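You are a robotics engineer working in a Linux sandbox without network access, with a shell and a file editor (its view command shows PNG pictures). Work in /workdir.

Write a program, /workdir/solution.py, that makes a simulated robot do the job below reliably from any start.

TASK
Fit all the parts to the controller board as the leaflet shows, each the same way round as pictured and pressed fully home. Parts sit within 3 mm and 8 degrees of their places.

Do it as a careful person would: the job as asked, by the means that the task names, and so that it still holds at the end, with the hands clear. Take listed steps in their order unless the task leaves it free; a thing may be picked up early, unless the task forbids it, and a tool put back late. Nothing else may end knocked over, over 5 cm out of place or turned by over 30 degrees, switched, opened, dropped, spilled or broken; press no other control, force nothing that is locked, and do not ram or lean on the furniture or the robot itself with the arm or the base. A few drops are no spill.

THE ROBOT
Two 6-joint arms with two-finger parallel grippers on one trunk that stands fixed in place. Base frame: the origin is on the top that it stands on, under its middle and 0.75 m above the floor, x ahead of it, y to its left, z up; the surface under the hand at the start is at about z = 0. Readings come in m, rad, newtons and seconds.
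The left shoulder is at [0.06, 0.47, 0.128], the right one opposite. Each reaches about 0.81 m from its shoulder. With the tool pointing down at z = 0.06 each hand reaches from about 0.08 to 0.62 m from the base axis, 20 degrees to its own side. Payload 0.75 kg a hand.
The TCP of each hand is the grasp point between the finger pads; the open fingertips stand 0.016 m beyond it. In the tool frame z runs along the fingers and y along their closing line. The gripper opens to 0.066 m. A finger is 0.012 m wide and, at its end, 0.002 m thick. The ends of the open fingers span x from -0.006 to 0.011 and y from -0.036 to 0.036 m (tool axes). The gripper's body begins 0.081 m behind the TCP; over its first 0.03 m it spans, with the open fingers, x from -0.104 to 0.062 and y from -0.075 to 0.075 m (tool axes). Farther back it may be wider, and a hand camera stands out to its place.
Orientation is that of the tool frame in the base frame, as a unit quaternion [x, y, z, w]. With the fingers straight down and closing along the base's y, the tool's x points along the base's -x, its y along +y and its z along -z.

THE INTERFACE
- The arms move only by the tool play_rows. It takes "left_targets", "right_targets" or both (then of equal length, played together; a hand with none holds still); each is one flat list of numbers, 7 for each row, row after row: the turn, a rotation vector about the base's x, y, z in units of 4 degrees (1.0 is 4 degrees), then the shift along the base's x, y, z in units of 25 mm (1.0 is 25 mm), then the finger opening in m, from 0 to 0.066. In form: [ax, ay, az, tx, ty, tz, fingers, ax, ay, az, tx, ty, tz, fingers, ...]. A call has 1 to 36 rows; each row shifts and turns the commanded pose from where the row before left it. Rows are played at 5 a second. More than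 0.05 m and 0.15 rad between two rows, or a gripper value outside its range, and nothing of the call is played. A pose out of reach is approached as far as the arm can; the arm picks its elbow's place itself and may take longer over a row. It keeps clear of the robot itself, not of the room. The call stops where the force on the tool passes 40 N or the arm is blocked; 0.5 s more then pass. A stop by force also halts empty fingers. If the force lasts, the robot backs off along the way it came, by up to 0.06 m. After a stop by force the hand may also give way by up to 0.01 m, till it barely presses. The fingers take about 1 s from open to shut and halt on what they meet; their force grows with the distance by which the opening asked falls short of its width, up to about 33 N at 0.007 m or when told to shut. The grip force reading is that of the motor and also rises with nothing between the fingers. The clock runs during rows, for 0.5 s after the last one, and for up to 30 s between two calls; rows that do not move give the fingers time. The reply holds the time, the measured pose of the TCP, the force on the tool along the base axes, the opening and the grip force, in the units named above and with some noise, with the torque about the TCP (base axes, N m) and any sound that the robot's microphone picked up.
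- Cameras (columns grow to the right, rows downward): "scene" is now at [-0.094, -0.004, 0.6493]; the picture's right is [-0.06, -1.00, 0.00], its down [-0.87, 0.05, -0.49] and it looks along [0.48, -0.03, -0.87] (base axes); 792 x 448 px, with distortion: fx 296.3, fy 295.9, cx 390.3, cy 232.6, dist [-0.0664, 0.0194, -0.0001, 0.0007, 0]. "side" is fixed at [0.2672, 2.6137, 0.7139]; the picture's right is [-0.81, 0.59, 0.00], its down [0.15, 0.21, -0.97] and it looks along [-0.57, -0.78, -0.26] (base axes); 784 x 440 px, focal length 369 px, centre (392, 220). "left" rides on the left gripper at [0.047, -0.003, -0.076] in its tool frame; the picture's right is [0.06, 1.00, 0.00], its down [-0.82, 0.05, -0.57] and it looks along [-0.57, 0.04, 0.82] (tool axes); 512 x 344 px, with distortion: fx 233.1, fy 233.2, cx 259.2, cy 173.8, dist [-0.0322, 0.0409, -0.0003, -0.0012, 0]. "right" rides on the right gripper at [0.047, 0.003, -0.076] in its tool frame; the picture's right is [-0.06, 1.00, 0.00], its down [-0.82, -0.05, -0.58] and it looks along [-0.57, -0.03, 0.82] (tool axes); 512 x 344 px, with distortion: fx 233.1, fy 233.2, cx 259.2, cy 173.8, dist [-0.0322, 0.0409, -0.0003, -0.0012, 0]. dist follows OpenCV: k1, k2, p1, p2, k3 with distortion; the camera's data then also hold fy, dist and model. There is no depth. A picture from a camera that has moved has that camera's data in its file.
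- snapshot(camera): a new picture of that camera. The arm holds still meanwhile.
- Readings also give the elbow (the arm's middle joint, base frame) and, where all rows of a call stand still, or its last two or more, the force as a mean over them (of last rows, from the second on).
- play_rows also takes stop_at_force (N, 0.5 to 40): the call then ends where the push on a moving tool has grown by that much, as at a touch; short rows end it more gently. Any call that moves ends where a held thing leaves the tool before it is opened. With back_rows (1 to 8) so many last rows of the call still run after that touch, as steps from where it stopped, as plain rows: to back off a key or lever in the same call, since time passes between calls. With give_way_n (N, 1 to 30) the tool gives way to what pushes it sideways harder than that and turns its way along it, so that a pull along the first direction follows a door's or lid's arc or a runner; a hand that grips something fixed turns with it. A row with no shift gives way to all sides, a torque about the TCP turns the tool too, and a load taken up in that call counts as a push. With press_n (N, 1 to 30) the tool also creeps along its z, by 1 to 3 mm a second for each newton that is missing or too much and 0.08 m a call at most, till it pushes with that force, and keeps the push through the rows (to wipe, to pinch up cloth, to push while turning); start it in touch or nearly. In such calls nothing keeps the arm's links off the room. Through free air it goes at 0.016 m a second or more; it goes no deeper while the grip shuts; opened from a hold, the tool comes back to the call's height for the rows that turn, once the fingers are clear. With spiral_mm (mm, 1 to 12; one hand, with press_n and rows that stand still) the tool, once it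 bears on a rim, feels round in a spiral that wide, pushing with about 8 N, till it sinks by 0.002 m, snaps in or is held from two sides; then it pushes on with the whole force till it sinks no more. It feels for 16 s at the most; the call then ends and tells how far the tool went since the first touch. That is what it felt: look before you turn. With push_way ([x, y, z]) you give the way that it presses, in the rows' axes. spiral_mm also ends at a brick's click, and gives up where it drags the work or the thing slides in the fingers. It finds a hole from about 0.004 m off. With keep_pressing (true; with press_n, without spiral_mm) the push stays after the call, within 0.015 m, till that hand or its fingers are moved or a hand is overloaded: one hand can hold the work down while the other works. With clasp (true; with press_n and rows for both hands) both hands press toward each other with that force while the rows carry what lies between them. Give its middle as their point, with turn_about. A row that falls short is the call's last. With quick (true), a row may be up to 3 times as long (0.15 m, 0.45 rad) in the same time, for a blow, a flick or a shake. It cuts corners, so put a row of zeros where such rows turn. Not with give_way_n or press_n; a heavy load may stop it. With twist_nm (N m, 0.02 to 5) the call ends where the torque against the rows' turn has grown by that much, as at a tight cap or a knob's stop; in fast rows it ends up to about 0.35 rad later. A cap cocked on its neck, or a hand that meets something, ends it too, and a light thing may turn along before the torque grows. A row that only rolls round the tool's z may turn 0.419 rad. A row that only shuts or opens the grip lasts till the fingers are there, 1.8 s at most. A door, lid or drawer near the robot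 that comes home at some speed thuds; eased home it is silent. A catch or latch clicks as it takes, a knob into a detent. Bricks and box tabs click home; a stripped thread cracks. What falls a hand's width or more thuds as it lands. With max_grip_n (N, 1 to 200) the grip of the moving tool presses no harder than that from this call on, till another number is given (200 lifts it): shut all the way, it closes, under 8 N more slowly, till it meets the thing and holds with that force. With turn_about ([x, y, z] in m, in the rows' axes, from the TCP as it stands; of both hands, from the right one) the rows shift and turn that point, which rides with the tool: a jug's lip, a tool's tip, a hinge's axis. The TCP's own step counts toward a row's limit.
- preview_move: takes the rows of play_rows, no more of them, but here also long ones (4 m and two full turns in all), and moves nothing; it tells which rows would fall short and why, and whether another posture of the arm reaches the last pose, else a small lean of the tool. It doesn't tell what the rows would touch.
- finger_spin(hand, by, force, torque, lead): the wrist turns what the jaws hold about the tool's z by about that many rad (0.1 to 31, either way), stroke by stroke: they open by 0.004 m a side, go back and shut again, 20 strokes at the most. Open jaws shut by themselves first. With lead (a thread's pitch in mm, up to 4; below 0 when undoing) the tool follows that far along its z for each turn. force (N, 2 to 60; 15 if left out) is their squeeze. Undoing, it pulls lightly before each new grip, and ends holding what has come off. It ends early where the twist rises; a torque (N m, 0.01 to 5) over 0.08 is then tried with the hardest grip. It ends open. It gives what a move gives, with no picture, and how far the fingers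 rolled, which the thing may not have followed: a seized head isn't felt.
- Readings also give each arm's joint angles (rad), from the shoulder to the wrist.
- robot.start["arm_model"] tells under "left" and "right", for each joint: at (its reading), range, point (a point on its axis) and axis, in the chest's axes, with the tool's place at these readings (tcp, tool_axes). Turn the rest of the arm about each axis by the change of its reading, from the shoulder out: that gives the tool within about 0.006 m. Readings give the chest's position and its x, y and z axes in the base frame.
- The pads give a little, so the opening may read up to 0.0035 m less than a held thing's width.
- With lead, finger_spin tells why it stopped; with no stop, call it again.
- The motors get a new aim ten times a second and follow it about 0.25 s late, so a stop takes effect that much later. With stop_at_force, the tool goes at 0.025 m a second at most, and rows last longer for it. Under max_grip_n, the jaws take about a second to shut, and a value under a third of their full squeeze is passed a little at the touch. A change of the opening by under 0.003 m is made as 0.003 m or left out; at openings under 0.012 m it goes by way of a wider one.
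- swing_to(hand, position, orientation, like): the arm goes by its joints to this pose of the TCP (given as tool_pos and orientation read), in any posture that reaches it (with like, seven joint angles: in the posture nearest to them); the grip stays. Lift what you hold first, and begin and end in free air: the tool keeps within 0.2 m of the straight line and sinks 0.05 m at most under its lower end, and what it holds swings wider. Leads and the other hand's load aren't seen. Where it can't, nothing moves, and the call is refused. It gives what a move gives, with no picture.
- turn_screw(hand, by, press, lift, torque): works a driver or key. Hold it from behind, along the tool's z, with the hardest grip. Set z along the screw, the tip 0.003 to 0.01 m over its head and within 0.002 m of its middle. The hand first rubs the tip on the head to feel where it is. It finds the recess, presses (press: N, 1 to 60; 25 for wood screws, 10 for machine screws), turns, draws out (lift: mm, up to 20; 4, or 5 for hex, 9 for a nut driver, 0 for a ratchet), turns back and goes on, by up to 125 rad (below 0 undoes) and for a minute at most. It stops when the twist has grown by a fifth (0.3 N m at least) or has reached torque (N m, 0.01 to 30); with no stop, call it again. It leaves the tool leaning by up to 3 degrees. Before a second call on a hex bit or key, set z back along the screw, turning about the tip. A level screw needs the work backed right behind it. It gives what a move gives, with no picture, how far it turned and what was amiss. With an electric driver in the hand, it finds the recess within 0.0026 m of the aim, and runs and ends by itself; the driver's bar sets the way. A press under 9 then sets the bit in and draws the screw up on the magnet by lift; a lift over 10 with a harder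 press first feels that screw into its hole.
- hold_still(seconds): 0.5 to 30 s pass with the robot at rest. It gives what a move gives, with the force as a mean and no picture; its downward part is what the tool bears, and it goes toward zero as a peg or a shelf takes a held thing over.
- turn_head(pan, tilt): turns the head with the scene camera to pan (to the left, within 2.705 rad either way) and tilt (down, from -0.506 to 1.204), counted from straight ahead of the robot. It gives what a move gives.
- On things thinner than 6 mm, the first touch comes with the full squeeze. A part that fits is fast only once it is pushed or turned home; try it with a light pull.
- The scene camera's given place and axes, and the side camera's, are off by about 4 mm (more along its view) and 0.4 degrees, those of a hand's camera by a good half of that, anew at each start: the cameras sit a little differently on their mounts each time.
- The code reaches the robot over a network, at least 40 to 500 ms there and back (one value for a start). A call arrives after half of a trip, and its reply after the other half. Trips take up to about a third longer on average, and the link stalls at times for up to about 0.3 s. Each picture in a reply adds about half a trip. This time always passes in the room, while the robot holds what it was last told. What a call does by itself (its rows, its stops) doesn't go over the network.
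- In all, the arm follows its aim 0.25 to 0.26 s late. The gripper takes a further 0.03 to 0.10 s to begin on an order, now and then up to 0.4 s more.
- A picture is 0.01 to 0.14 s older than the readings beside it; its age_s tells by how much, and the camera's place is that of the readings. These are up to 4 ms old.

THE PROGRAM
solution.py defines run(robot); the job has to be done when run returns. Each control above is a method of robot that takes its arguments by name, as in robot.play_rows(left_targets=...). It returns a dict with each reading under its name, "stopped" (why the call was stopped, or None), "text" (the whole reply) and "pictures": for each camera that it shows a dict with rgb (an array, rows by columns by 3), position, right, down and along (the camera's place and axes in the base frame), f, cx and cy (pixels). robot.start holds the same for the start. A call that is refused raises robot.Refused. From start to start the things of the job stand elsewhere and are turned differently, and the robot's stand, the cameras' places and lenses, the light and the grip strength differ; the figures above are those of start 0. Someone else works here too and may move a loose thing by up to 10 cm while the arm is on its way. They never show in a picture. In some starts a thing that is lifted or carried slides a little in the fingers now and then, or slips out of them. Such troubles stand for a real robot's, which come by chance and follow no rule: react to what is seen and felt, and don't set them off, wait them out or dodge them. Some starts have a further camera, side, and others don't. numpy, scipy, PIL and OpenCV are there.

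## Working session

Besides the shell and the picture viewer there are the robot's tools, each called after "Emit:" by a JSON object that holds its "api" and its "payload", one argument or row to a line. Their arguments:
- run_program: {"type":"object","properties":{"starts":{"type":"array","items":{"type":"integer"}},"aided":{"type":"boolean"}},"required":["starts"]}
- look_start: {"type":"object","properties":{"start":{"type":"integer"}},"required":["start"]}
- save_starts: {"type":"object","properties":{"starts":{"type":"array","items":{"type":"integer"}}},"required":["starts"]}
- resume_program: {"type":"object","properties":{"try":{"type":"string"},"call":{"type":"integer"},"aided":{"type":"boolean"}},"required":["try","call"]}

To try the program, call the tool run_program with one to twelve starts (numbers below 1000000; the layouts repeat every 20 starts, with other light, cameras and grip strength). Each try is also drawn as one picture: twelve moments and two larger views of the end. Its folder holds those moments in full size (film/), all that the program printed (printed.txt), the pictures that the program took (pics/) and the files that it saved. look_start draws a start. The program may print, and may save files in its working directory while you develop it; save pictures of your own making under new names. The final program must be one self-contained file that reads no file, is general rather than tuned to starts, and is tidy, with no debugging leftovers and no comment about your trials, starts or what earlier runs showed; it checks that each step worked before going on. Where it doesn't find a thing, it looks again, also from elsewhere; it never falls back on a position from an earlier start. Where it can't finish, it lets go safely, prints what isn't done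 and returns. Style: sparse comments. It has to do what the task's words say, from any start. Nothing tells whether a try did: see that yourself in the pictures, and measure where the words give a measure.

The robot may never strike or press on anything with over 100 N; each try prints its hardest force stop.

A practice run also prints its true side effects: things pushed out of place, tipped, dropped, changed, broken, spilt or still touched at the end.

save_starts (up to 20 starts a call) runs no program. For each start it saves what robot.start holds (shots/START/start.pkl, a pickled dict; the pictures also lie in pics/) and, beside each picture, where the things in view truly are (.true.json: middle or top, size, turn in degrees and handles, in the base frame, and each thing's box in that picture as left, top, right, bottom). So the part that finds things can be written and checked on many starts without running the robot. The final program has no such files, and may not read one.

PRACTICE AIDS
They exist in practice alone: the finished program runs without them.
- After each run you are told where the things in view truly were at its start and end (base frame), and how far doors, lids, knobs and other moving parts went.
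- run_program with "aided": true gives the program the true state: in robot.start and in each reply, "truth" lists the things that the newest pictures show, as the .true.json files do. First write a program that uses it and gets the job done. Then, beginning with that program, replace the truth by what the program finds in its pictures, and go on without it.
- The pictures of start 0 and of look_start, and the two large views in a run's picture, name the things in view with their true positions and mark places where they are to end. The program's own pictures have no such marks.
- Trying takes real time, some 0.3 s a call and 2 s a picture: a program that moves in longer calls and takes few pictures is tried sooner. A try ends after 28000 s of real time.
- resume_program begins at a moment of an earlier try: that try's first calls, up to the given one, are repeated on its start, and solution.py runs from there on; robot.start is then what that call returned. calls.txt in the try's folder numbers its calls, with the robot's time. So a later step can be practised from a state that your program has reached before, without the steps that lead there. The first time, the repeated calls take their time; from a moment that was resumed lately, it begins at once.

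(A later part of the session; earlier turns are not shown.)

```bash
cd /workdir && cat src/f_arm.py src/i_seat.py
```

```text
# ---------------------------------------------------------------- the arms

class Trouble(Exception):
    """A step didn't work out."""


SHOULDER = dict(left=np.array([60, 470, 128.0]), right=np.array([60, -470, 128.0]))
AXES = np.array([EZ, EY, EY, EZ, EY, EZ])
LINKS = np.array([(0, 0, 0), (59.5, 0, 300), (0, 0, 300), (0, 0, 0), (0, 0, 0), (0, 0, 199.7)])
LOWEST = np.array([-3.05, -1.815, 0.035, -3.05, -1.83, -3.05])
HIGHEST = np.array([3.05, 1.22, 3.107, 3.05, 2.2, 3.05])


def forward(side, q):
    """The tool's pose in the base frame, and its turn and shift for a turn of each joint."""
    R, p, axes, points = np.eye(3), SHOULDER[side], [], []
    for axis, angle, link in zip(AXES, q, LINKS):
        axes.append(R @ axis)
        points.append(p)
        R = R @ turn(axis * angle)
        p = p + R @ link
    return pose(R, p), np.c_[axes, np.cross(axes, p - np.array(points))].T


def inverse(side, T):
    """Joint angles for a pose in the base frame, with the elbow up and the wrist bent down."""
    w = T[:3, 3] - LINKS[5, 2] * T[:3, 2] - SHOULDER[side]
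    upper, fore, kink = norm(LINKS[1]), LINKS[2, 2], np.arctan2(LINKS[1, 0], LINKS[1, 2])
    c = (w @ w - upper ** 2 - fore ** 2) / (2 * upper * fore)
    if abs(c) > 1:
        return None
    bend, waist = np.arccos(c), np.arctan2(w[1], w[0])
    lean = np.arctan2(norm(w[:2]), w[2]) - np.arctan2(fore * np.sin(bend), upper + fore * np.cos(bend)) - kink
    M = (turn(EZ * waist) @ turn(EY * (lean + bend + kink))).T @ T[:3, :3]
    return np.array([waist, lean, bend + kink, np.arctan2(M[1, 2], M[0, 2]),
                     np.arccos(M[2, 2].clip(-1, 1)), np.arctan2(M[2, 1], -M[2, 0])])


# The finger on the tool's +y side, with y counted from half the opening.
TIP = np.array([3.3, 0, 15.8])
WEDGE = np.array([(-1.55, 0.1, 15.8), (8.2, 0.1, 15.8), (8.2, 1.9, 15.8), (-23.6, 6.15, -45), (15.35, 17.7, -20),
                  (-29.5, 7.8, -62), (22, 32, -52), (-25, 36, -62), (26, 5, -45)])
KNUCKLE = np.array([(x, y, z) for y in (7, 32) for x, z in ((28, -50), (32, -54), (33.5, -59), (33, -70), (-27, -70))])
OUTLINE = [(3, 0, np.linspace(0, 0.95, 16)), (0, 1, np.linspace(0.25, 0.75, 4)), (2, 4, np.linspace(0.06, 1, 10))]


def both_fingers(points, opening):
    return [(points + EY * opening / 2) * (1, s, 1) for s in (-1, 1)]


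def hide_fingers(view, mount, opening):
    covered = np.zeros_like(view.clear)
    for points in both_fingers(WEDGE, opening) + both_fingers(KNUCKLE, opening):
        hull = cv2.convexHull(np.rint(view.pixel(apply(inv(mount), points))).astype(np.int32))
        cv2.fillConvexPoly(covered, hull, 1)
    view.clear = view.clear & (1 - cv2.dilate(covered, np.ones((3, 3), np.uint8)))


def measure_mount(shots, nominal):
    """Where the camera sits on the gripper, from the fingers' outline in (view, opening) pairs."""
    P = np.vstack([WEDGE[a] + t[:, None] * (WEDGE[b] - WEDGE[a]) for a, b, t in OUTLINE])
    Q = np.vstack([WEDGE[a] + (t[:, None] - 0.001) * (WEDGE[b] - WEDGE[a]) for a, b, t in OUTLINE])
    mount, prior = nominal, stiffness(0.2, 2.0)
    for reach in (18, 12, 7, 4, 3, 3):
        H, g = prior.copy(), prior @ gap(nominal, mount)
        steps = np.arange(-reach - 2, reach + 2.1, 0.5)
        for view, opening in shots:
            for s, p, q in zip((-1, 1), both_fingers(P, opening), both_fingers(Q, opening)):
                c = apply(inv(mount), p)
                uv = view.pixel(c)
                outward = s * unit(view.pixel(apply(inv(mount), q)) - uv) @ [[0, 1], [-1, 0]]
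                grey = view.sample(uv[:, None] + outward[:, None] * steps[:, None]).mean(2)
                dark = np.minimum.accumulate(grey[:, ::-1], axis=1)[:, ::-1] ** 0.5
                rise = (dark[:, 4:] - dark[:, :-4]) * (grey[:, :-4] < np.median(grey[:, 0]) + 40)
                n, k = np.arange(len(p)), rise[:, 2:-2].argmax(1) + 2
                peak = np.stack([(grey[n, k + j + 4] - grey[n, k + j]).clip(1e-3) for j in range(-2, 3)], 1)
                miss = steps[k + 2] + peak @ np.arange(-1, 1.1, 0.5) / peak.sum(1)
                w = (rise[n, k] > 0.8) * view.shows(uv) / (1 + (miss / (0.4 * reach)) ** 2) / (0.2 * reach) ** 2
                m = outward * view.f / c[:, 2:]
                slope = np.c_[m, -np.sum(m * c[:, :2], 1) / c[:, 2]] @ mount[:3, :3].T
                J = np.c_[np.cross(slope, p - mount[:3, 3]), -slope]
                H += J.T @ (J * w[:, None])
                g += J.T @ (w * miss)
        mount = nudge(mount, np.linalg.solve(H, g))
    return mount


class Rig:
    """Where the robot stands and how its joints misread, learned from located pictures."""
    SPREAD = np.r_[[2.5 * DEG] * 6, [0.25 * DEG] * 3, [0.7] * 3, [0.7] * 3, [0.3 * DEG] * 2]

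    def __init__(self):
        self.first = rot(EZ, 90) @ shift(-330)
        self.spread = np.r_[0.1 * DEG, 0.1 * DEG, 20 * DEG, 150, 150, 1.0, self.SPREAD, self.SPREAD]
        self.x = np.zeros(len(self.spread))
        self.covariance = np.diag(self.spread ** 2)
        self.sightings = []

    @staticmethod
    def slots(side):
        return 6 + len(Rig.SPREAD) * (side == "right") + np.arange(len(Rig.SPREAD))

    @property
    def stand(self):
        """The base frame as seen from the board."""
        return nudge(self.first, self.x[:6])

    def model(self, side, q):
        """The tool's true pose for joint readings q, and how it depends on the unknowns."""
        slots, stand = self.slots(side), self.stand
        x = self.x[slots]
        load = forward(side, q)[1][5, 1:3] / 200 + (2.2, 1.0)
        T, J = forward(side, q + x[:6] + np.r_[0, x[15:] * load, 0, 0, 0])
        T = stand @ shift(*x[12:15]) @ T @ pose(turn(x[6:9]), x[9:12])
        A, B = np.kron(np.eye(2), stand[:3, :3]), np.kron(np.eye(2), T[:3, :3])
        D = np.zeros((6, len(self.x)))
        D[:, :6] = np.eye(6)
        D[3:, :3] = np.cross(np.eye(3), T[:3, 3] - stand[:3, 3]).T
        D[:, slots] = np.c_[A @ J, B, A[:, 3:], A @ J[:, 1:3] * load]
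        return T, D

    def learn(self, side, q, T, information):
        noise = np.linalg.inv(information + stiffness(20, 200)) + np.linalg.inv(stiffness(0.15, 0.6))
        self.sightings.append([side, q, T, np.linalg.inv(noise)])
        self.sightings = self.sightings[:20] + self.sightings[20:][-60:]
        for _ in range(3 if len(self.sightings) < 12 else 1):
            H, g = np.diag(self.spread ** -2.0), -self.x / self.spread ** 2
            for s, angles, seen, W in self.sightings:
                at, D = self.model(s, angles)
                miss = gap(seen, at)
                w = 1 if len(self.sightings) < 12 else 1 / (1 + miss @ W @ miss / 30)
                H += w * D.T @ W @ D
                g += w * D.T @ W @ miss
            self.covariance = np.linalg.inv(H)
            self.x += self.covariance @ g

    def doubt(self, side, q):
        D = self.model(side, q)[1]
        return D @ self.covariance @ D.T + np.linalg.inv(stiffness(0.2, 0.9))


def hand_pose(point, yaw, lean):
    """The tool with its fingertips' middle at a point.

    At yaw 0 the camera is on the robot's side; a positive lean tips the hand toward the camera.
    """
    return shift(*point) @ rot(EZ, 90 + yaw) @ rot(EY, 180 - lean) @ shift(*-TIP)


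def band(side, q):
    """How far each joint's aim has to lead it before it slides."""
    reach = abs(forward(side, q)[1][5, 1]) / 500
    return np.array([1.5 + reach, 1.0 + 13 * reach ** 2, 5, 3.0, 3.2, 2.3]) / 1000


def between(side, a, b, ease=False):
    """Joint angles from a to b, near enough to each other for a row each."""
    J = np.stack([forward(side, a + t * (b - a))[1] @ (b - a) for t in (0, 0.25, 0.5, 0.75, 1)])
    angle, length = np.linalg.norm(J[:, :3], axis=1).max(), np.linalg.norm(J[:, 3:], axis=1).max()
    n = int(max(angle / 0.115, length / 33)) + 1
    ts = list(np.arange(1, n) / n)
    if ease:
        ts += [1 - left / length for left in (17, 9, 4.5, 2, 0.7) if left < 0.7 * length / n]
    return [a + t * (b - a) for t in ts + [1]]


class Hand:
    """One arm with its gripper and camera."""
    SAG = np.array([0, 0.9, 0.9, 0, 0, 0])
    SPRING = np.array([43, 265, 227, 10.4, 37, 10.4]) * 1000

    def __init__(self, robot, rig, side):
        self.robot, self.rig, self.side = robot, rig, side
        self.opening, self.heard, self.stopped = 66.0, "", None
        self.lag, self.drift, self.seen_at = np.zeros((3, 6))
        self.note(robot.start)
        view = View(robot.start["pictures"][side])
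        self.mount = measure_mount([(view, self.width)], inv(forward(side, self.q)[0]) @ view.T)

    def note(self, reply):
        side = self.side
        a, s = reply[side + "_joint angles"], 1 if side == "right" else -1
        q = np.array([s * a[0], a[1], a[3], s * a[4], a[5], s * a[6]])
        read = pose(Rotation.from_quat(reply[side + "_orientation"]).as_matrix(),
                    1000 * np.array(reply[side + "_tool_pos"]))
        T, J = forward(side, q)
        A = J.T * np.array([1000, 1000, 1000, 10, 10, 10]) ** 2
        self.q = q + np.linalg.solve(A @ J + np.eye(6) * 1600 ** 2, A @ gap(read, T))
        self.width, self.squeeze = 1000 * reply[side + "_opening"], reply[side + "_grasp_force"]
        self.force = self.rig.stand[:3, :3] @ reply[side + "_force"]

    def pose_at(self, q):
        near = np.exp(-np.sum((q - self.seen_at) ** 2) / 0.5 ** 2)
        return nudge(self.rig.model(self.side, q)[0], near * self.drift)

    @property
    def tool(self):
        return self.pose_at(self.q)

    def rough_angles(self, T):
        q = inverse(self.side, inv(self.rig.stand) @ T)
        return None if q is None else q - self.rig.x[self.rig.slots(self.side)[:6]]

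    def angles(self, T):
        """The joint readings at which the tool truly has the pose T, or None."""
        q = self.rough_angles(T)
        for _ in range(3):
            if q is not None:
                q = inverse(self.side, forward(self.side, q)[0] @ inv(self.pose_at(q)) @ T)
        return q

    def slopes(self, point):
        """Turn and shift of a point that rides with the tool, for a turn of each joint."""
        J = np.kron(np.eye(2), self.rig.stand[:3, :3]) @ forward(self.side, self.q)[1]
        J[3:] += np.cross(J[:3].T, point - self.tool[:3, 3]).T
        return J

    def send(self, steps):
        """Play turns and shifts in the base frame. The robot rounds each shift to 0.1 mm."""
        steps = np.array(steps, float)
        steps[:, 3:] = np.diff(np.cumsum(steps[:, 3:], 0).round(1), axis=0, prepend=0)
        rows = np.c_[steps / np.repeat([4 * DEG, 25], 3), np.full(len(steps), self.opening / 1000)]
        for first in range(0, len(rows), 36):
            try:
                reply = self.robot.play_rows(**{self.side + "_targets": rows[first:first + 36].ravel().tolist()})
            except self.robot.Refused as refusal:
                raise Trouble(f"the move was refused: {refusal}")
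            self.note(reply)
            self.heard += "".join(line for line in reply["text"].splitlines() if line.startswith("heard"))
            self.stopped = reply["stopped"]
            if self.stopped:
                break

    def play(self, aims, opening=None):
        """Lead the arm's aim through joint angles, one to a row."""
        self.opening = self.opening if opening is None else opening
        sag = self.SAG * band(self.side, self.q)
        poses = [forward(self.side, q - sag)[0] for q in [self.q + self.lag] + list(aims)]
        self.send([gap(B, A) for A, B in zip(poses, poses[1:])])

    def go(self, *goals, ease=True, opening=None):
        """Move through joint angles, with each joint's aim ahead of it by its friction."""
        start, q, lag, aims, travel = self.q, self.q, self.lag, [], np.zeros(6)
        for goal in goals:
            width = band(self.side, goal)
            ahead = np.where(np.abs(goal - q) > 0.0005 + 0.2 * width, np.sign(goal - q) * width, lag.clip(-width, width))
            leg = between(self.side, q, goal, ease and goal is goals[-1])
            aims += [(q + leg[0] + lag + ahead) / 2] * bool(np.abs(ahead - lag).max() > 0.004) + [a + ahead for a in leg]
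            travel += np.abs(goal - q)
            q, lag = goal, ahead
        self.play(aims + aims[-1:], opening)
        moved, stuck = self.q - start, (aims[-1] - self.q).clip(-width, width)
        self.lag = np.where(travel > 0.025, lag, np.where(np.abs(moved) > 0.002, np.sign(moved) * width, stuck))
        if self.stopped:
            self.lag = np.zeros(6)

    def near(self, T):
        """Joint angles for a pose close by. The shoulder's friction is large, so it isn't reversed for little."""
        q = self.angles(T)
        if q is None:
            raise Trouble("out of reach")
        d = q - self.q
        if d[1] * self.lag[1] <= 0 and abs(d[1]) < 0.009:
            J = self.slopes(apply(self.tool, TIP)) / np.array([0.6 * DEG] * 3 + [0.3, 0.3, 1.2])[:, None]
            free = [0, 2, 3, 4, 5]
            d[free], d[1] = d[free] + np.linalg.lstsq(J[:, free], J[:, 1] * d[1], rcond=None)[0], 0
        return self.q + d

    def miss(self, T):
        return gap(self.tool @ shift(*TIP), T @ shift(*TIP))

    def reach(self, T, flat=1.0, height=2.0, degrees=1.0, tries=3):
        """Bring the fingertips to a pose close by, within some millimetres sideways and in height."""
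        for _ in range(tries):
            self.go(self.near(T))
            miss = self.miss(T)
            if self.stopped or (norm(miss[3:5]) < flat and abs(miss[5]) < height and norm(miss[:3]) < degrees * DEG):
                break

    def grip(self, opening):
        self.play([self.q + self.lag], opening)

    def lean_on(self, point, force):
        """Aim beyond what the tool touches, by as much as the joints yield to a downward force there."""
        start, goal = self.q + self.lag, self.q - force * self.slopes(point)[5] / self.SPRING
        goal[1] += band(self.side, self.q)[1] * (force > 0)
        self.play([start + t * (goal - start) for t in (0.4, 0.75, 1, 1)])
        self.lag = np.zeros(6) if self.stopped else goal - self.q

    def peck(self, q, beyond):
        """Rise a little, set all joints but the shoulder to q, and let the shoulder alone come down.

        The other joints come from the same side each time and then stick, so a miss repeats itself.
        """
        width, way = band(self.side, q), np.array([1, 0, 1, 1, -1, 1])
        down = -1 / forward(self.side, q)[1][5, 1]
        back, ahead, rest = q - way * (1.6 * width + 0.002), q + way * width, q + (0, 0, width[2], 0, 0, 0)
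        top = min(q[1] - 8 * down, self.q[1] - 3 * down)
        steps = [(self.q, self.q[1] - width[1]), (self.q, top - width[1]), (back, top - width[1]), (back, top - width[1]),
                 ((q + ahead) / 2, top), (ahead, top), (ahead, top), (rest, top + width[1])]
        steps += [(rest, q[1] + width[1] + down * d) for d in (-4, -1, beyond / 3, 0.7 * beyond, beyond, beyond) if d <= beyond]
        aims = [np.r_[others[0], shoulder, others[2:]] for others, shoulder in steps]
        self.play(aims)
        self.lag = np.zeros(6) if self.stopped else aims[-1] - self.q

    def look(self, bodies, fixed):
        """Take a picture and place its camera by the things of known place in it."""
        view = View(self.robot.snapshot(camera=self.side)["pictures"][self.side])
        hide_fingers(view, self.mount, self.width)
        T, doubt = self.rig.model(self.side, self.q)[0], self.rig.doubt(self.side, self.q)
        spread = np.sqrt(np.diag(doubt))
        pixels = 300 * (norm(spread[:3]) + norm(spread[3:]) / 150)
        view.T = T @ self.mount
        if norm(spread[3:]) > 60:
            T = find_kit(view) @ T
            view.T, doubt = T @ self.mount, np.linalg.inv(stiffness(4, 25))
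        fit = locate(view, bodies, fixed, T, np.linalg.inv(doubt), int(min(pixels, 25)))
        view.located = fit.quality > 0.35 and fit.support > 25
        if view.located:
            self.rig.learn(self.side, self.q, fit.T, fit.information)
            self.seen_at, self.drift = self.q, gap(fit.T, self.rig.model(self.side, self.q)[0])
        view.T, view.fit = self.tool @ self.mount, fit
        return view


# ---------------------------------------------------------------- seating a part

class Seating:
    """Feels a held part into its socket and presses it home.

    The arm scatters by about as much as the socket allows, so the part is set down lightly again
    and again, each time where the opening is likeliest to be, till it sinks.
    """
    SPOTS = np.mgrid[-3:3.01:0.1, -3:3.01:0.1].reshape(2, -1).T

    def __init__(self, job, hand, load, place):
        self.job, self.hand, self.load, self.place = job, hand, load, place
        self.depth, self.foot = DEPTH[load.part.name], shift(z=load.part.shape.low[2])
        self.bias, hand.heard = np.zeros(6), ""

    @property
    def mouth(self):
        return lifted(self.job.room.board @ seat(self.place), self.depth)

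    def offset(self):
        """Where the part's foot is, counted from the socket's mouth."""
        return gap(self.hand.tool @ self.load.G @ self.foot, self.mouth @ self.foot)[3:]

    def peck(self, aim, beyond, gain):
        hand = self.hand
        q = hand.angles(shift(*aim) @ self.mouth @ inv(self.load.G))
        if q is None:
            raise Trouble("out of reach")
        hand.peck(q + self.bias, beyond)
        self.load.check()
        at = self.offset()
        if at[2] > -0.5 or gain > 0.5:
            self.bias -= gain * (hand.q - q) * (1, 0, 1, 1, 1, 1)
        log('    peck', np.array(aim, float), '->', at, 'F %.0f' % hand.force[2])  # dev
        return at

    def take_bearings(self):
        """Rest the part on the rim, which tells its height, and measure the rest in a picture."""
        job, hand, load = self.job, self.hand, self.load
        aside = 2.4 * unit(hand.tool[:2, 1])
        aside *= np.sign(aside @ (self.mouth[:3, 3] - apply(job.rig.stand, SHOULDER[hand.side]))[:2])
        self.peck(aside, -4, 1)
        self.peck(aside, 6, 0.6)
        view = job.look(hand, load)
        job.find_board(view)
        was = self.offset()  # dev
        T = lifted(hand.tool @ load.G, -self.offset()[2])
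        prior = stiffness(np.array([0.4, 1.5, 0.5]), np.array([1.5, 0.4, 1.5]), hand.tool[:3, :3])
        fit = fit_part(job.room, load.part, [view], T, prior + stiffness(90, np.array([99, 99, 0.1])), (4, 3, 2, 2),
                       pose(t=(T @ self.foot)[:3, 3]))
        load.G = inv(hand.tool) @ fit.T
        log('    touch', fit.quality, 'was', was, 'now', self.offset(), vs_truth(load.part, fit.T), 'board', (gap(job.room.board, np.eye(4)) * S6)[2:5])  # dev
        show(tag('touch'), view, job.room, load.part, fit.T)  # dev
        if fit.quality < 0.2:
            raise Trouble("has shifted in the fingers")

    def press(self):
        """Push harder and harder as long as the part is in the opening; tells if it went home."""
        hand = self.hand
        for force, least in ((10, 0.7), (14, 1.3), (18, 1.7), (22, 1.7), (26, 1.7), (30, 1.7), (34, 1.7)):
            hand.lean_on((hand.tool @ self.load.G)[:3, 3], force)
            sunk = -self.offset()[2]
            log('      press', force, self.offset(), hand.force.round(0))  # dev
            if "snap" in hand.heard or sunk < least:
                return "snap" in hand.heard
            if hand.stopped or sunk > self.depth + 2:
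                break
        raise Trouble("doesn't latch")

    def run(self):
        spots = self.SPOTS
        for spread in (0.45, 0.6, 0.8):
            self.take_bearings()
            far = np.sum(spots ** 2, 1) / spread ** 2
            odds = np.exp(-far / 2) + 0.03 * np.exp(-far / 12)
            for _ in range(11):
                chance = cv2.GaussianBlur(odds.reshape(61, 61), (0, 0), 6)
                at = self.peck(spots[chance.argmax()], 6, 0.4)
                if "snap" in self.hand.heard or (at[2] < -0.3 and self.press()):
                    return
                odds *= 1 - 0.9 * np.exp(-np.sum(((spots - at[:2]) / (0.55, 0.7)) ** 4, 1))
        raise Trouble("won't go in")
```

```bash
cd /workdir && cat src/h_find.py src/e_fit.py
```

```text
# ---------------------------------------------------------------- finding the parts

def fit_part(room, part, views, T, prior, reaches, about=None, but=None):
    """Fit a part from the pose T on; the prior is about its middle unless another frame is given."""
    frame = pose(t=apply(T, part.shape.centre)) if about is None else about
    bodies = room.bodies()
    number = room.number(but or part) if (but or part) in room.parts else len(bodies)

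    def fit_from(start, reaches):
        bodies[number:number + 1] = [(part.shape, start)]
        fit = Fit(views, bodies, [number], frame, prior, reaches, most=300)
        fit.T = fit.T @ inv(frame) @ start
        return fit

    fit = fit_from(T, reaches)
    if part.name == "terminal" and 0.2 < fit.quality < 0.6:  # its poles are alike, so the fit may be one pole off
        other = max((fit_from(fit.T @ shift(x), (3, 2, 2)) for x in (-5.08, 5.08)), key=lambda other: other.support)
        return other if other.support > 1.2 * fit.support else fit
    return fit


def laid_flat(room, name, T):
    """The nearest pose in which the part rests on a level floor."""
    middle, rest = apply(T, SHAPES[name].centre), resting(name, face_down(T))
    M = T[:3, :3] @ rest[:3, :3].T
    yaw = np.arctan2(M[1, 0] - M[0, 1], M[0, 0] + M[1, 1]) / DEG
    return shift(*middle[:2], room.floor(middle)) @ rot(EZ, yaw) @ rest


def refine(room, part, views, reaches=(10, 7, 5, 3, 2), but=None):
    """Fit a loose part freely, then as lying flat if that suits the pictures as well."""
    fit = fit_part(room, part, views, part.T, stiffness(np.array([4, 4, 10]), np.array([5, 5, 1.5])), reaches, but=but)
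    flat = laid_flat(room, part.name, fit.T)
    off = gap(flat @ shift(*part.shape.centre), fit.T @ shift(*part.shape.centre))
    if norm(off[:3]) < 9 * DEG and abs(off[5]) < 3:
        lying = fit_part(room, part, views, flat, stiffness(np.array([0.2, 0.2, 5]), np.array([3, 3, 0.3])), (4, 3, 2, 2), but=but)
        if lying.support > 0.85 * fit.support:
            lying.level = True
            return lying
    fit.level = False
    return fit


TONE = np.array([[1, 1, 1], [1.5, 0, -1.5], [-1, 2, -1]], np.float32).T / 3  # brightness and two hues
NOMINAL = np.log(PALETTE + 12) @ TONE
LOW, HIGH = (pick(0.8 * NOMINAL, 1.15 * NOMINAL) + np.float32(s * 0.015) for pick, s in ((np.minimum, -1), (np.maximum, 1)))
LOW[:, 0], HIGH[:, 0] = NOMINAL[:, 0] - 0.5, NOMINAL[:, 0] + 0.3
MAIN_COLOUR = {"processor": "navy", "relay": "orange", "driver": "red", "red fuse": "red", "blue fuse": "blue",
               "terminal": "green", "knob": "black", "power": "grey"}
LYING = dict(processor=(2, 3, 4, 5), driver=range(6), knob=(0, 4, 5))
OUTLINES = {name: Shape(shape.solids[(shape.half.prod(1) > 1.5) & (shape.material != MATERIAL["maroon"])], 9)
            for name, shape in SHAPES.items()}


def tones(view, room, uv):
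    """Brightness and hues at pixels, as they would be under the palette's light."""
    if not hasattr(view, "light"):
        grid = np.mgrid[6:view.w:12, 6:view.h:12].reshape(2, -1).T.astype(float)
        hits, P = Hits(view, room.bodies(), grid), view.ground(grid, 0)
        plain = view.shows(grid) & (hits.body >= 0) & (hits.material < 2) & (np.abs(P[:, :2] + (0, 40)) < (390, 165)).all(1)
        light = np.log(view.sample(grid) + 12) @ TONE - NOMINAL[hits.material]
        view.light = np.median(light[plain], 0) if plain.any() else np.zeros(3, np.float32)
    return np.log(view.sample(uv) + 12) @ TONE - view.light


class Patch:
    """A view drawn onto a level grid, with how much better a material explains each cell than the known room."""

    def __init__(self, view, room, but, middle, half, cell, unknown=0.6):
        X, Y = np.meshgrid(*(np.arange(-round(h / cell), round(h / cell) + 1) * cell for h in half))
        self.P = middle + np.stack([X, Y, 0 * X], -1)
        local = apply(inv(view.T), self.P)
        self.view, self.uv = view, view.pixel(local)
        self.tone = tones(view, room, self.uv)
        self.noise = np.float32((0.12, 0.012, 0.012)) + np.exp(-self.tone[..., :1]) * np.float32((0, 2, 2))
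        bodies = [body for body in room.bodies() if but is None or body[1] is not but.T]
        self.hits = h = Hits(view, bodies + [(SHEET, room.leaflet), (TRUNK, room.rig.stand)], self.uv)
        known = (h.body < len(bodies)) & (np.abs(view.ground(self.uv, 0)[..., 0]) < 405)
        self.shown = view.shows(self.uv) & (local[..., 2] > 20)
        near = np.ones((2 * round(1.7 / cell) + 1,) * 2)
        low, high = cv2.erode(self.lowest(h.material, h.up), near), cv2.dilate(HIGH[h.material], near)
        self.odd = np.where(known, self.misfit(low, high), np.float32(unknown))
        self.gains = {}

    @staticmethod
    def lowest(material, up):
        return LOW[material] - np.multiply.outer(1 - up.clip(0), np.float32((0.9, 0, 0)))

    def misfit(self, low, high):
        out = np.sum((np.maximum(0, np.maximum(low - self.tone, self.tone - high)) / self.noise) ** 2, -1)
        return out / (out + 6)

    def unlike(self, material):
        return self.misfit(self.lowest(material, np.float32(0.3)), HIGH[material])

    def gain(self, material):
        if material not in self.gains:
            self.gains[material] = (self.shown * (self.odd - 0.7 * self.unlike(material))).astype(np.float32)
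        return self.gains[material]

    def scores(self, shape, T, rim):
        """The gain from a body at each shift by up to rim cells."""
        h = Hits(self.view, [(shape, T)], self.uv[rim:-rim, rim:-rim])
        return sum(cv2.matchTemplate(self.gain(m), ((h.material == m) & (h.body == 0)).astype(np.float32), cv2.TM_CCORR)
                   for m in set(shape.material))

    def score(self, shape, T):
        """The gain from a body just there, and the number of cells that it covers."""
        h = Hits(self.view, [(shape, T)], self.uv)
        covered = (h.depth < self.hits.depth + 2) & (h.body == 0) & self.shown
        misfit = self.misfit(self.lowest(h.material, h.up), HIGH[h.material])
        return np.array([np.sum(covered * (self.odd - 0.7 * misfit)), covered.sum()])


def clear_views(views, spot, most):
    """The views that show a spot largest."""
    around = spot + 9 * FACES
    size = [view.shows(view.project(around)).mean() ** 3 * unit(view.T[:3, 3] - spot)[2] / norm(view.T[:3, 3] - spot) ** 2
            * (apply(inv(view.T), spot)[2] > 30) for view in views]
    return [views[k] for k in np.argsort(size)[::-1][:most] if size[k] > 0.2 * max(size)]


def identify(room, names, spot, views, but=None):
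    """Which of the named parts lies near a spot, and how. but is that part, if the room already holds it."""
    rim, half = (18, 52) if "processor" in names else (12, 36)
    patches = [Patch(view, room, but, np.r_[spot[:2], room.floor(spot) + 7], (half, half), 1.0) for view in views]
    guesses = []
    for name in names:
        for face in LYING.get(name, (0, 3, 4, 5)):
            rest, options = resting(name, face), []
            for level in room.levels(spot):
                for yaw in range(0, 360, 360 if name == "knob" and face else 15):
                    T = shift(*spot[:2], level) @ rot(EZ, yaw) @ rest
                    _, top, _, at = cv2.minMaxLoc(sum(patch.scores(OUTLINES[name], T, rim) for patch in patches))
                    options.append((top, name, yaw, shift(*np.array(at) - rim) @ T))
            for _ in range(2):
                if options:
                    best = max(options, key=lambda option: option[0])
                    guesses.append(best)
                    options = [option for option in options if abs(wrap(option[2] - best[2])) > 60]
    guesses.sort(key=lambda guess: -guess[0])
    starts = [(name, T) for top, name, _, T in guesses[:4] if top >= min(0.7 * guesses[0][0], guesses[0][0])]
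    starts += [(but.name, but.T)] if but else []

    def rated(name, T):
        fit = refine(room, Part(name, T), views, (6, 5, 4, 3, 2), but)
        gain, area = sum(patch.score(SHAPES[name], fit.T) for patch in patches)
        fit.name, fit.share, fit.merit = name, gain / (area + 20), gain * (0.3 + fit.quality)
        fit.convincing = fit.quality > 0.3 and fit.share > 0.3
        return fit

    best = max((rated(*start) for start in starts), key=lambda fit: fit.merit)
    if best.quality < 0.42 and best.share > 0.12:  # it may lean on something
        for name, T in starts:
            middle = apply(T, SHAPES[name].centre)
            for axis in FACES[:4]:
                fit = rated(name, shift(*middle) @ rot(rot(EZ, heading(T[:3, np.abs(T[2, :3]).argmin()]))[:3, :3] @ axis, 17)
                            @ shift(*-middle) @ T)
                best = fit if fit.merit > 1.05 * best.merit else best
    return best


def roughness(room, part, view, side):
    """How uneven a plug's front (-1) or back (1) looks, or None if it doesn't show. The screws are on the front."""
    wide = part.shape.high[0] - 1.6
    x, z = np.mgrid[-wide:wide:0.5, 4:12.2:0.5].reshape(2, -1)
    P = apply(part.T, np.c_[x, 0 * x + side * 6.8, z])
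    uv = view.project(P)
    seen = view.shows(uv) & (Hits(view, room.bodies(), uv).body == room.number(part))
    if side * part.T[:3, 1] @ unit(view.T[:3, 3] - P[0]) < 0.3 or seen.mean() < 0.6:
        return None
    tone, trend = np.log(view.sample(uv[seen]) + 12), np.c_[np.ones_like(x), x, z, x * x, z * z][seen]
    return float(np.std(tone - trend @ np.linalg.lstsq(trend, tone, rcond=None)[0]))


STROKES = {"0": [(4, 0), (1, 2), (1, 8), (4, 10), (6, 10), (9, 8), (9, 2), (6, 0), (4, 0)],
           "1": [(1, 8), (5, 10), (5, 0), (1, 0), (9, 0)],
           "2": [(1, 8), (3, 10), (7, 10), (9, 8), (8, 6), (1, 0), (9, 0)],
           "5": [(8, 10), (2, 10), (1, 5), (6, 6), (9, 4), (8, 1), (5, 0), (1, 1)],
           "V": [(0, 10), (5, 0), (10, 10)]}
LABELS = {  # the letters on a part's top, their places and size, and how their ink differs from the ground
    "relay": ("12V", (-5, -1.6, 4.5), (3.1, 4), -EX), "red fuse": ("10", (-1.3, 1.3), (2.1, 2.9), EY),
    "blue fuse": ("15", (-1.3, 1.3), (2.1, 2.9), EX)}


def read_label(part, view):
    """How well the lettering on a part matches as it is thought to stand, and turned half round."""
    letters, xs, size, ink = LABELS[part.name]
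    half = np.array([xs[-1] + size[0] / 2 + 0.8, size[1] / 2 + 0.6])
    drawn = np.zeros(np.rint(40 * half[::-1]).astype(int), np.float32)
    for letter, x in zip(letters, xs):
        line = (np.array(STROKES[letter]) / 10 - 0.5) * size + (x, 0) + half
        cv2.polylines(drawn, [np.rint(20 * line).astype(np.int32)], False, 1, 17)
    drawn = cv2.GaussianBlur(drawn, (0, 0), 5)[::4, ::4]
    X, Y = np.meshgrid(*(np.arange(-h, h, 0.2) for h in half + (2, 1.5)))
    P = apply(part.T, np.stack([X, Y, 0 * X + part.shape.high[2]], -1))
    if part.T[:3, 2] @ unit(view.T[:3, 3] - P[0, 0]) < 0.4:
        return 0, 0
    seen = (np.log(view.sample(view.project(P)) + 12) @ ink).astype(np.float32)
    return [cv2.matchTemplate(image.copy(), drawn, cv2.TM_CCOEFF_NORMED).max() for image in (seen, seen[::-1, ::-1])]


def seems_reversed(room, part, view):
    """Whether a picture shows a part turned half round from how it is thought to stand."""
    if part.name in LABELS:
        thought, turned = read_label(part, view)
        log('  label', float(thought), float(turned))  # dev
        return turned > max(0.75, thought + 0.08)
    if part.name in ("processor", "driver"):
        thought, turned = (fit_part(room, part, [view], part.T @ rot(EZ, yaw), stiffness(1, 1), (4, 3, 2, 2)).support
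                           for yaw in (0, 180))
        log('  ways', thought, turned)  # dev
        return turned > 1.2 * thought
    return False


def candidates(room, views, colour, most):
    """Spots where the views have something of a colour that the known room doesn't explain."""
    cell, found = 3.0, []
    total, seen = 0, 0.3
    for view in views:
        key = [part.T.tobytes() for part in room.parts]
        if getattr(view, "known", None) != key:
            view.known, view.patch = key, Patch(view, room, None, np.array([0, -30, 13.0]), (402, 231), cell, 0)
        patch = view.patch
        sight = view.T[:3, 3] - patch.P
        weight = patch.shown * (200 * unit(sight)[..., 2] / np.linalg.norm(sight, axis=-1)) ** 3
        total, seen = total + weight * patch.odd * (1 - patch.unlike(MATERIAL[colour])), seen + weight
    votes = cv2.GaussianBlur(total / seen, (0, 0), 4 / cell) * np.where(room.floor(patch.P) > MAT, 0.25, 1)
    while len(found) < most and votes.max() > 0.03:
        found.append(patch.P.reshape(-1, 3)[votes.argmax()])
        votes[np.linalg.norm(patch.P - found[-1], axis=-1) < 17] = 0
    return found


def find_leaflet(room, views):
    """The leaflet's pose, by its dark pictures of the board and the blank paper round them."""
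    dark = [(a, b) for a in (90, 115, 141, 166) for b in (25, 50, 74)]
    dark += [(-72, 58), (-55, 73), (-45, 48), (-20, 40), (-20, 66), (10, 33), (0, 55), (-170, 228), (-135, 225)]
    blank = [(a, b) for a in (58, 195) for b in (15, 45, 75)]
    blank += [(100, 5), (155, 5), (100, 97), (155, 97), (-88, 22), (-50, 15), (-88, 88), (20, 90), (-150, 262)]
    sign = np.r_[np.ones(len(dark)), -np.ones(len(blank))]
    spots = np.c_[dark + blank, 0 * sign]
    feet = np.mgrid[-220:221:8, 100:251:7, 0:1].reshape(3, -1).T
    turns = [rot(EZ, yaw) @ SHEET_LEAN for yaw in range(-21, 22, 3)]
    P = np.array([feet[:, None] + apply(T, spots) for T in turns]).reshape(-1, len(spots), 3)
    total, seen = 0, 0.5
    for view in views:
        r, g, b = np.log(view.rgb + 10).transpose(2, 0, 1)
        green = cv2.GaussianBlur((4 * (g - np.maximum(r, b))).clip(0, 1), (0, 0), 2.5)
        uv = view.project(P).astype(np.float32)
        shown = view.shows(uv)
        total, seen = total + shown * view.sample(uv, green), seen + shown
    k = ((total / seen) @ sign).argmax()
    T = shift(*feet[k % len(feet)]) @ turns[k // len(feet)]
    bodies = room.bodies() + [(SHEET, T)]
    fit = Fit(clear_views(views, apply(T, (128, 50, 0)), 5), bodies, [len(bodies) - 1], T,
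              stiffness(np.array([0.1, 0.1, 3]), np.array([8, 8, 0.2])), (9, 7, 5, 3, 2), most=250)
    return fit.T if fit.quality > 0.3 else T
# ---------------------------------------------------------------- fitting poses to pictures

def stiffness(degrees, millimetres, axes=np.eye(3)):
    """How firmly a pose is believed, given its spread about and along some axes."""
    A = np.kron(np.eye(2), axes)
    return A @ np.diag(np.r_[np.ones(3) * degrees * DEG, np.ones(3) * millimetres] ** -2.0) @ A.T


class Fit:
    """Moves the frame T, and some bodies with it, till their edges lie on those in the views."""

    def __init__(self, views, bodies, chosen, T, prior, reaches, belief=None, most=700):
        belief = T if belief is None else belief
        rides = {b: inv(T) @ bodies[b][1] for b in chosen}
        moved = np.inf
        for step, reach in enumerate(reaches):
            if moved > 1.5:
                now = [(shape, T @ rides[b] if b in rides else P) for b, (shape, P) in enumerate(bodies)]
                edges = [Edges(v, now, chosen, learn=step > 0, most=most) for v in views]
                edges = [(E, apply(inv(T), E.P)) for E in edges if E.count > 3]
                moved = np.inf if step == 0 else 0
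            rows = [(np.zeros((0, 6)), np.zeros(0), np.zeros(0), np.zeros(0))]
            for E, local in edges:
                P = apply(T, local)
                found, sure = E.match(P, reach)
                s = E.slopes(P)
                rows.append((np.c_[np.cross(P - T[:3, 3], s), s], found - np.sum(E.view.project(P) * E.normal, 1),
                             sure, np.minimum(E.contrast / 20, 1)))
            J, miss, sure, plain = map(np.concatenate, zip(*rows))
            d, off = np.zeros(6), gap(belief, T)
            for width in (0.8 * reach, 0.5 * reach, 0.3 * reach):
                w = sure / (1 + ((miss - J @ d) / width) ** 2) ** 2
                self.information = J.T @ (J * w[:, None]) / (0.25 * reach) ** 2
                d = np.linalg.solve(self.information + prior, J.T @ (w * miss) / (0.25 * reach) ** 2 + prior @ off)
            T = nudge(T, d)
            moved += np.abs(J @ d).max(initial=0)
        self.T, self.count = T, len(miss)
        self.support = float(np.sum(sure * np.exp(-(miss - J @ d) ** 2)))
        self.quality = self.support / (plain.sum() + 3)


def best_shift(edges, reach):
    """The shift in pixels that lays most edges on the picture's."""
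    _, fit, strength = edges.responses(edges.P, 2 * reach)
    good = ((fit.clip(0.45) - 0.45) * strength / (strength + 10)).astype(np.float32)
    good = cv2.GaussianBlur(good, (9, 1), 0.7 + reach / 15)
    shifts = np.mgrid[-reach:reach + 1, -reach:reach + 1].reshape(2, -1)
    k = np.rint(edges.normal @ shifts).astype(int) + 2 * reach
    votes = np.take_along_axis(good, k, 1).sum(0) * (1 - 0.1 * np.sum(shifts ** 2, 0) / reach ** 2)
    return shifts[:, votes.argmax()]


def locate(view, bodies, chosen, tool, prior, search=0):
    """Correct the camera's pose by bodies of known place; the fit's pose is that of the tool."""
    mount, belief = inv(tool) @ view.T, tool
    if search:
        edges = Edges(view, bodies, chosen, most=400)
        if edges.count > 20:
            du, dv = best_shift(edges, search) / view.f
            view.T = view.T @ pose(turn([dv, -du, 0]))
            tool = view.T @ inv(mount)
    reaches = (8, 6, 4, 3, 2, 2) if search > 8 else (4, 3, 2, 2)
    fit = Fit([view], bodies, chosen, tool, prior, reaches, tool @ inv(belief) @ tool)
    fit.T = tool @ inv(fit.T) @ tool
    view.T = fit.T @ mount
    return fit


def find_kit(view):
    """The flat motion that brings the kit, as this view has it, to the origin."""
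    cell = 5.0
    X, Y = np.meshgrid(np.arange(-600, 600, cell), np.arange(-600, 600, cell))
    local = apply(inv(view.T), np.stack([X, Y, np.full_like(X, 16)], -1))
    uv = view.pixel(local)
    shown = view.shows(uv) & (local[..., 2] > 20)
    r, g, b = np.log(view.sample(uv) + 10).transpose(2, 0, 1)
    blue = shown & (b - r > 0.3) & (b > g)
    green = shown & (g - r > 0.25) & (g - b > 0.15)
    plain = shown & ~blue & ~green
    best = (-np.inf, None)
    u, v = np.meshgrid(np.arange(-70, 71) * cell, np.arange(-70, 71) * cell)
    for yaw in range(-30, 31, 3):
        x, y = np.abs(apply(rot(EZ, -yaw), np.stack([u, v, u], -1))[..., :2]).transpose(2, 0, 1)
        board, plate = (x < 90) & (y < 61), (x < 100) & (y < 70)
        mat, rim = (x < 290) & (y < 105), (x < 320) & (y < 135)
        mat, rim = 1.0 * (mat & ~plate), 1.0 * (rim & ~mat)
        score = sum(cv2.filter2D(found.astype(np.float32), -1, weights.astype(np.float32), borderType=0)
                    for found, weights in ((blue, mat - rim - board), (green, 3 * board - 2 * mat), (plain, -mat)))
        k = score.argmax()
        if score.flat[k] > best[0]:
            best = score.flat[k], rot(EZ, -yaw) @ shift(-X.flat[k], -Y.flat[k])
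    return best[1]
```

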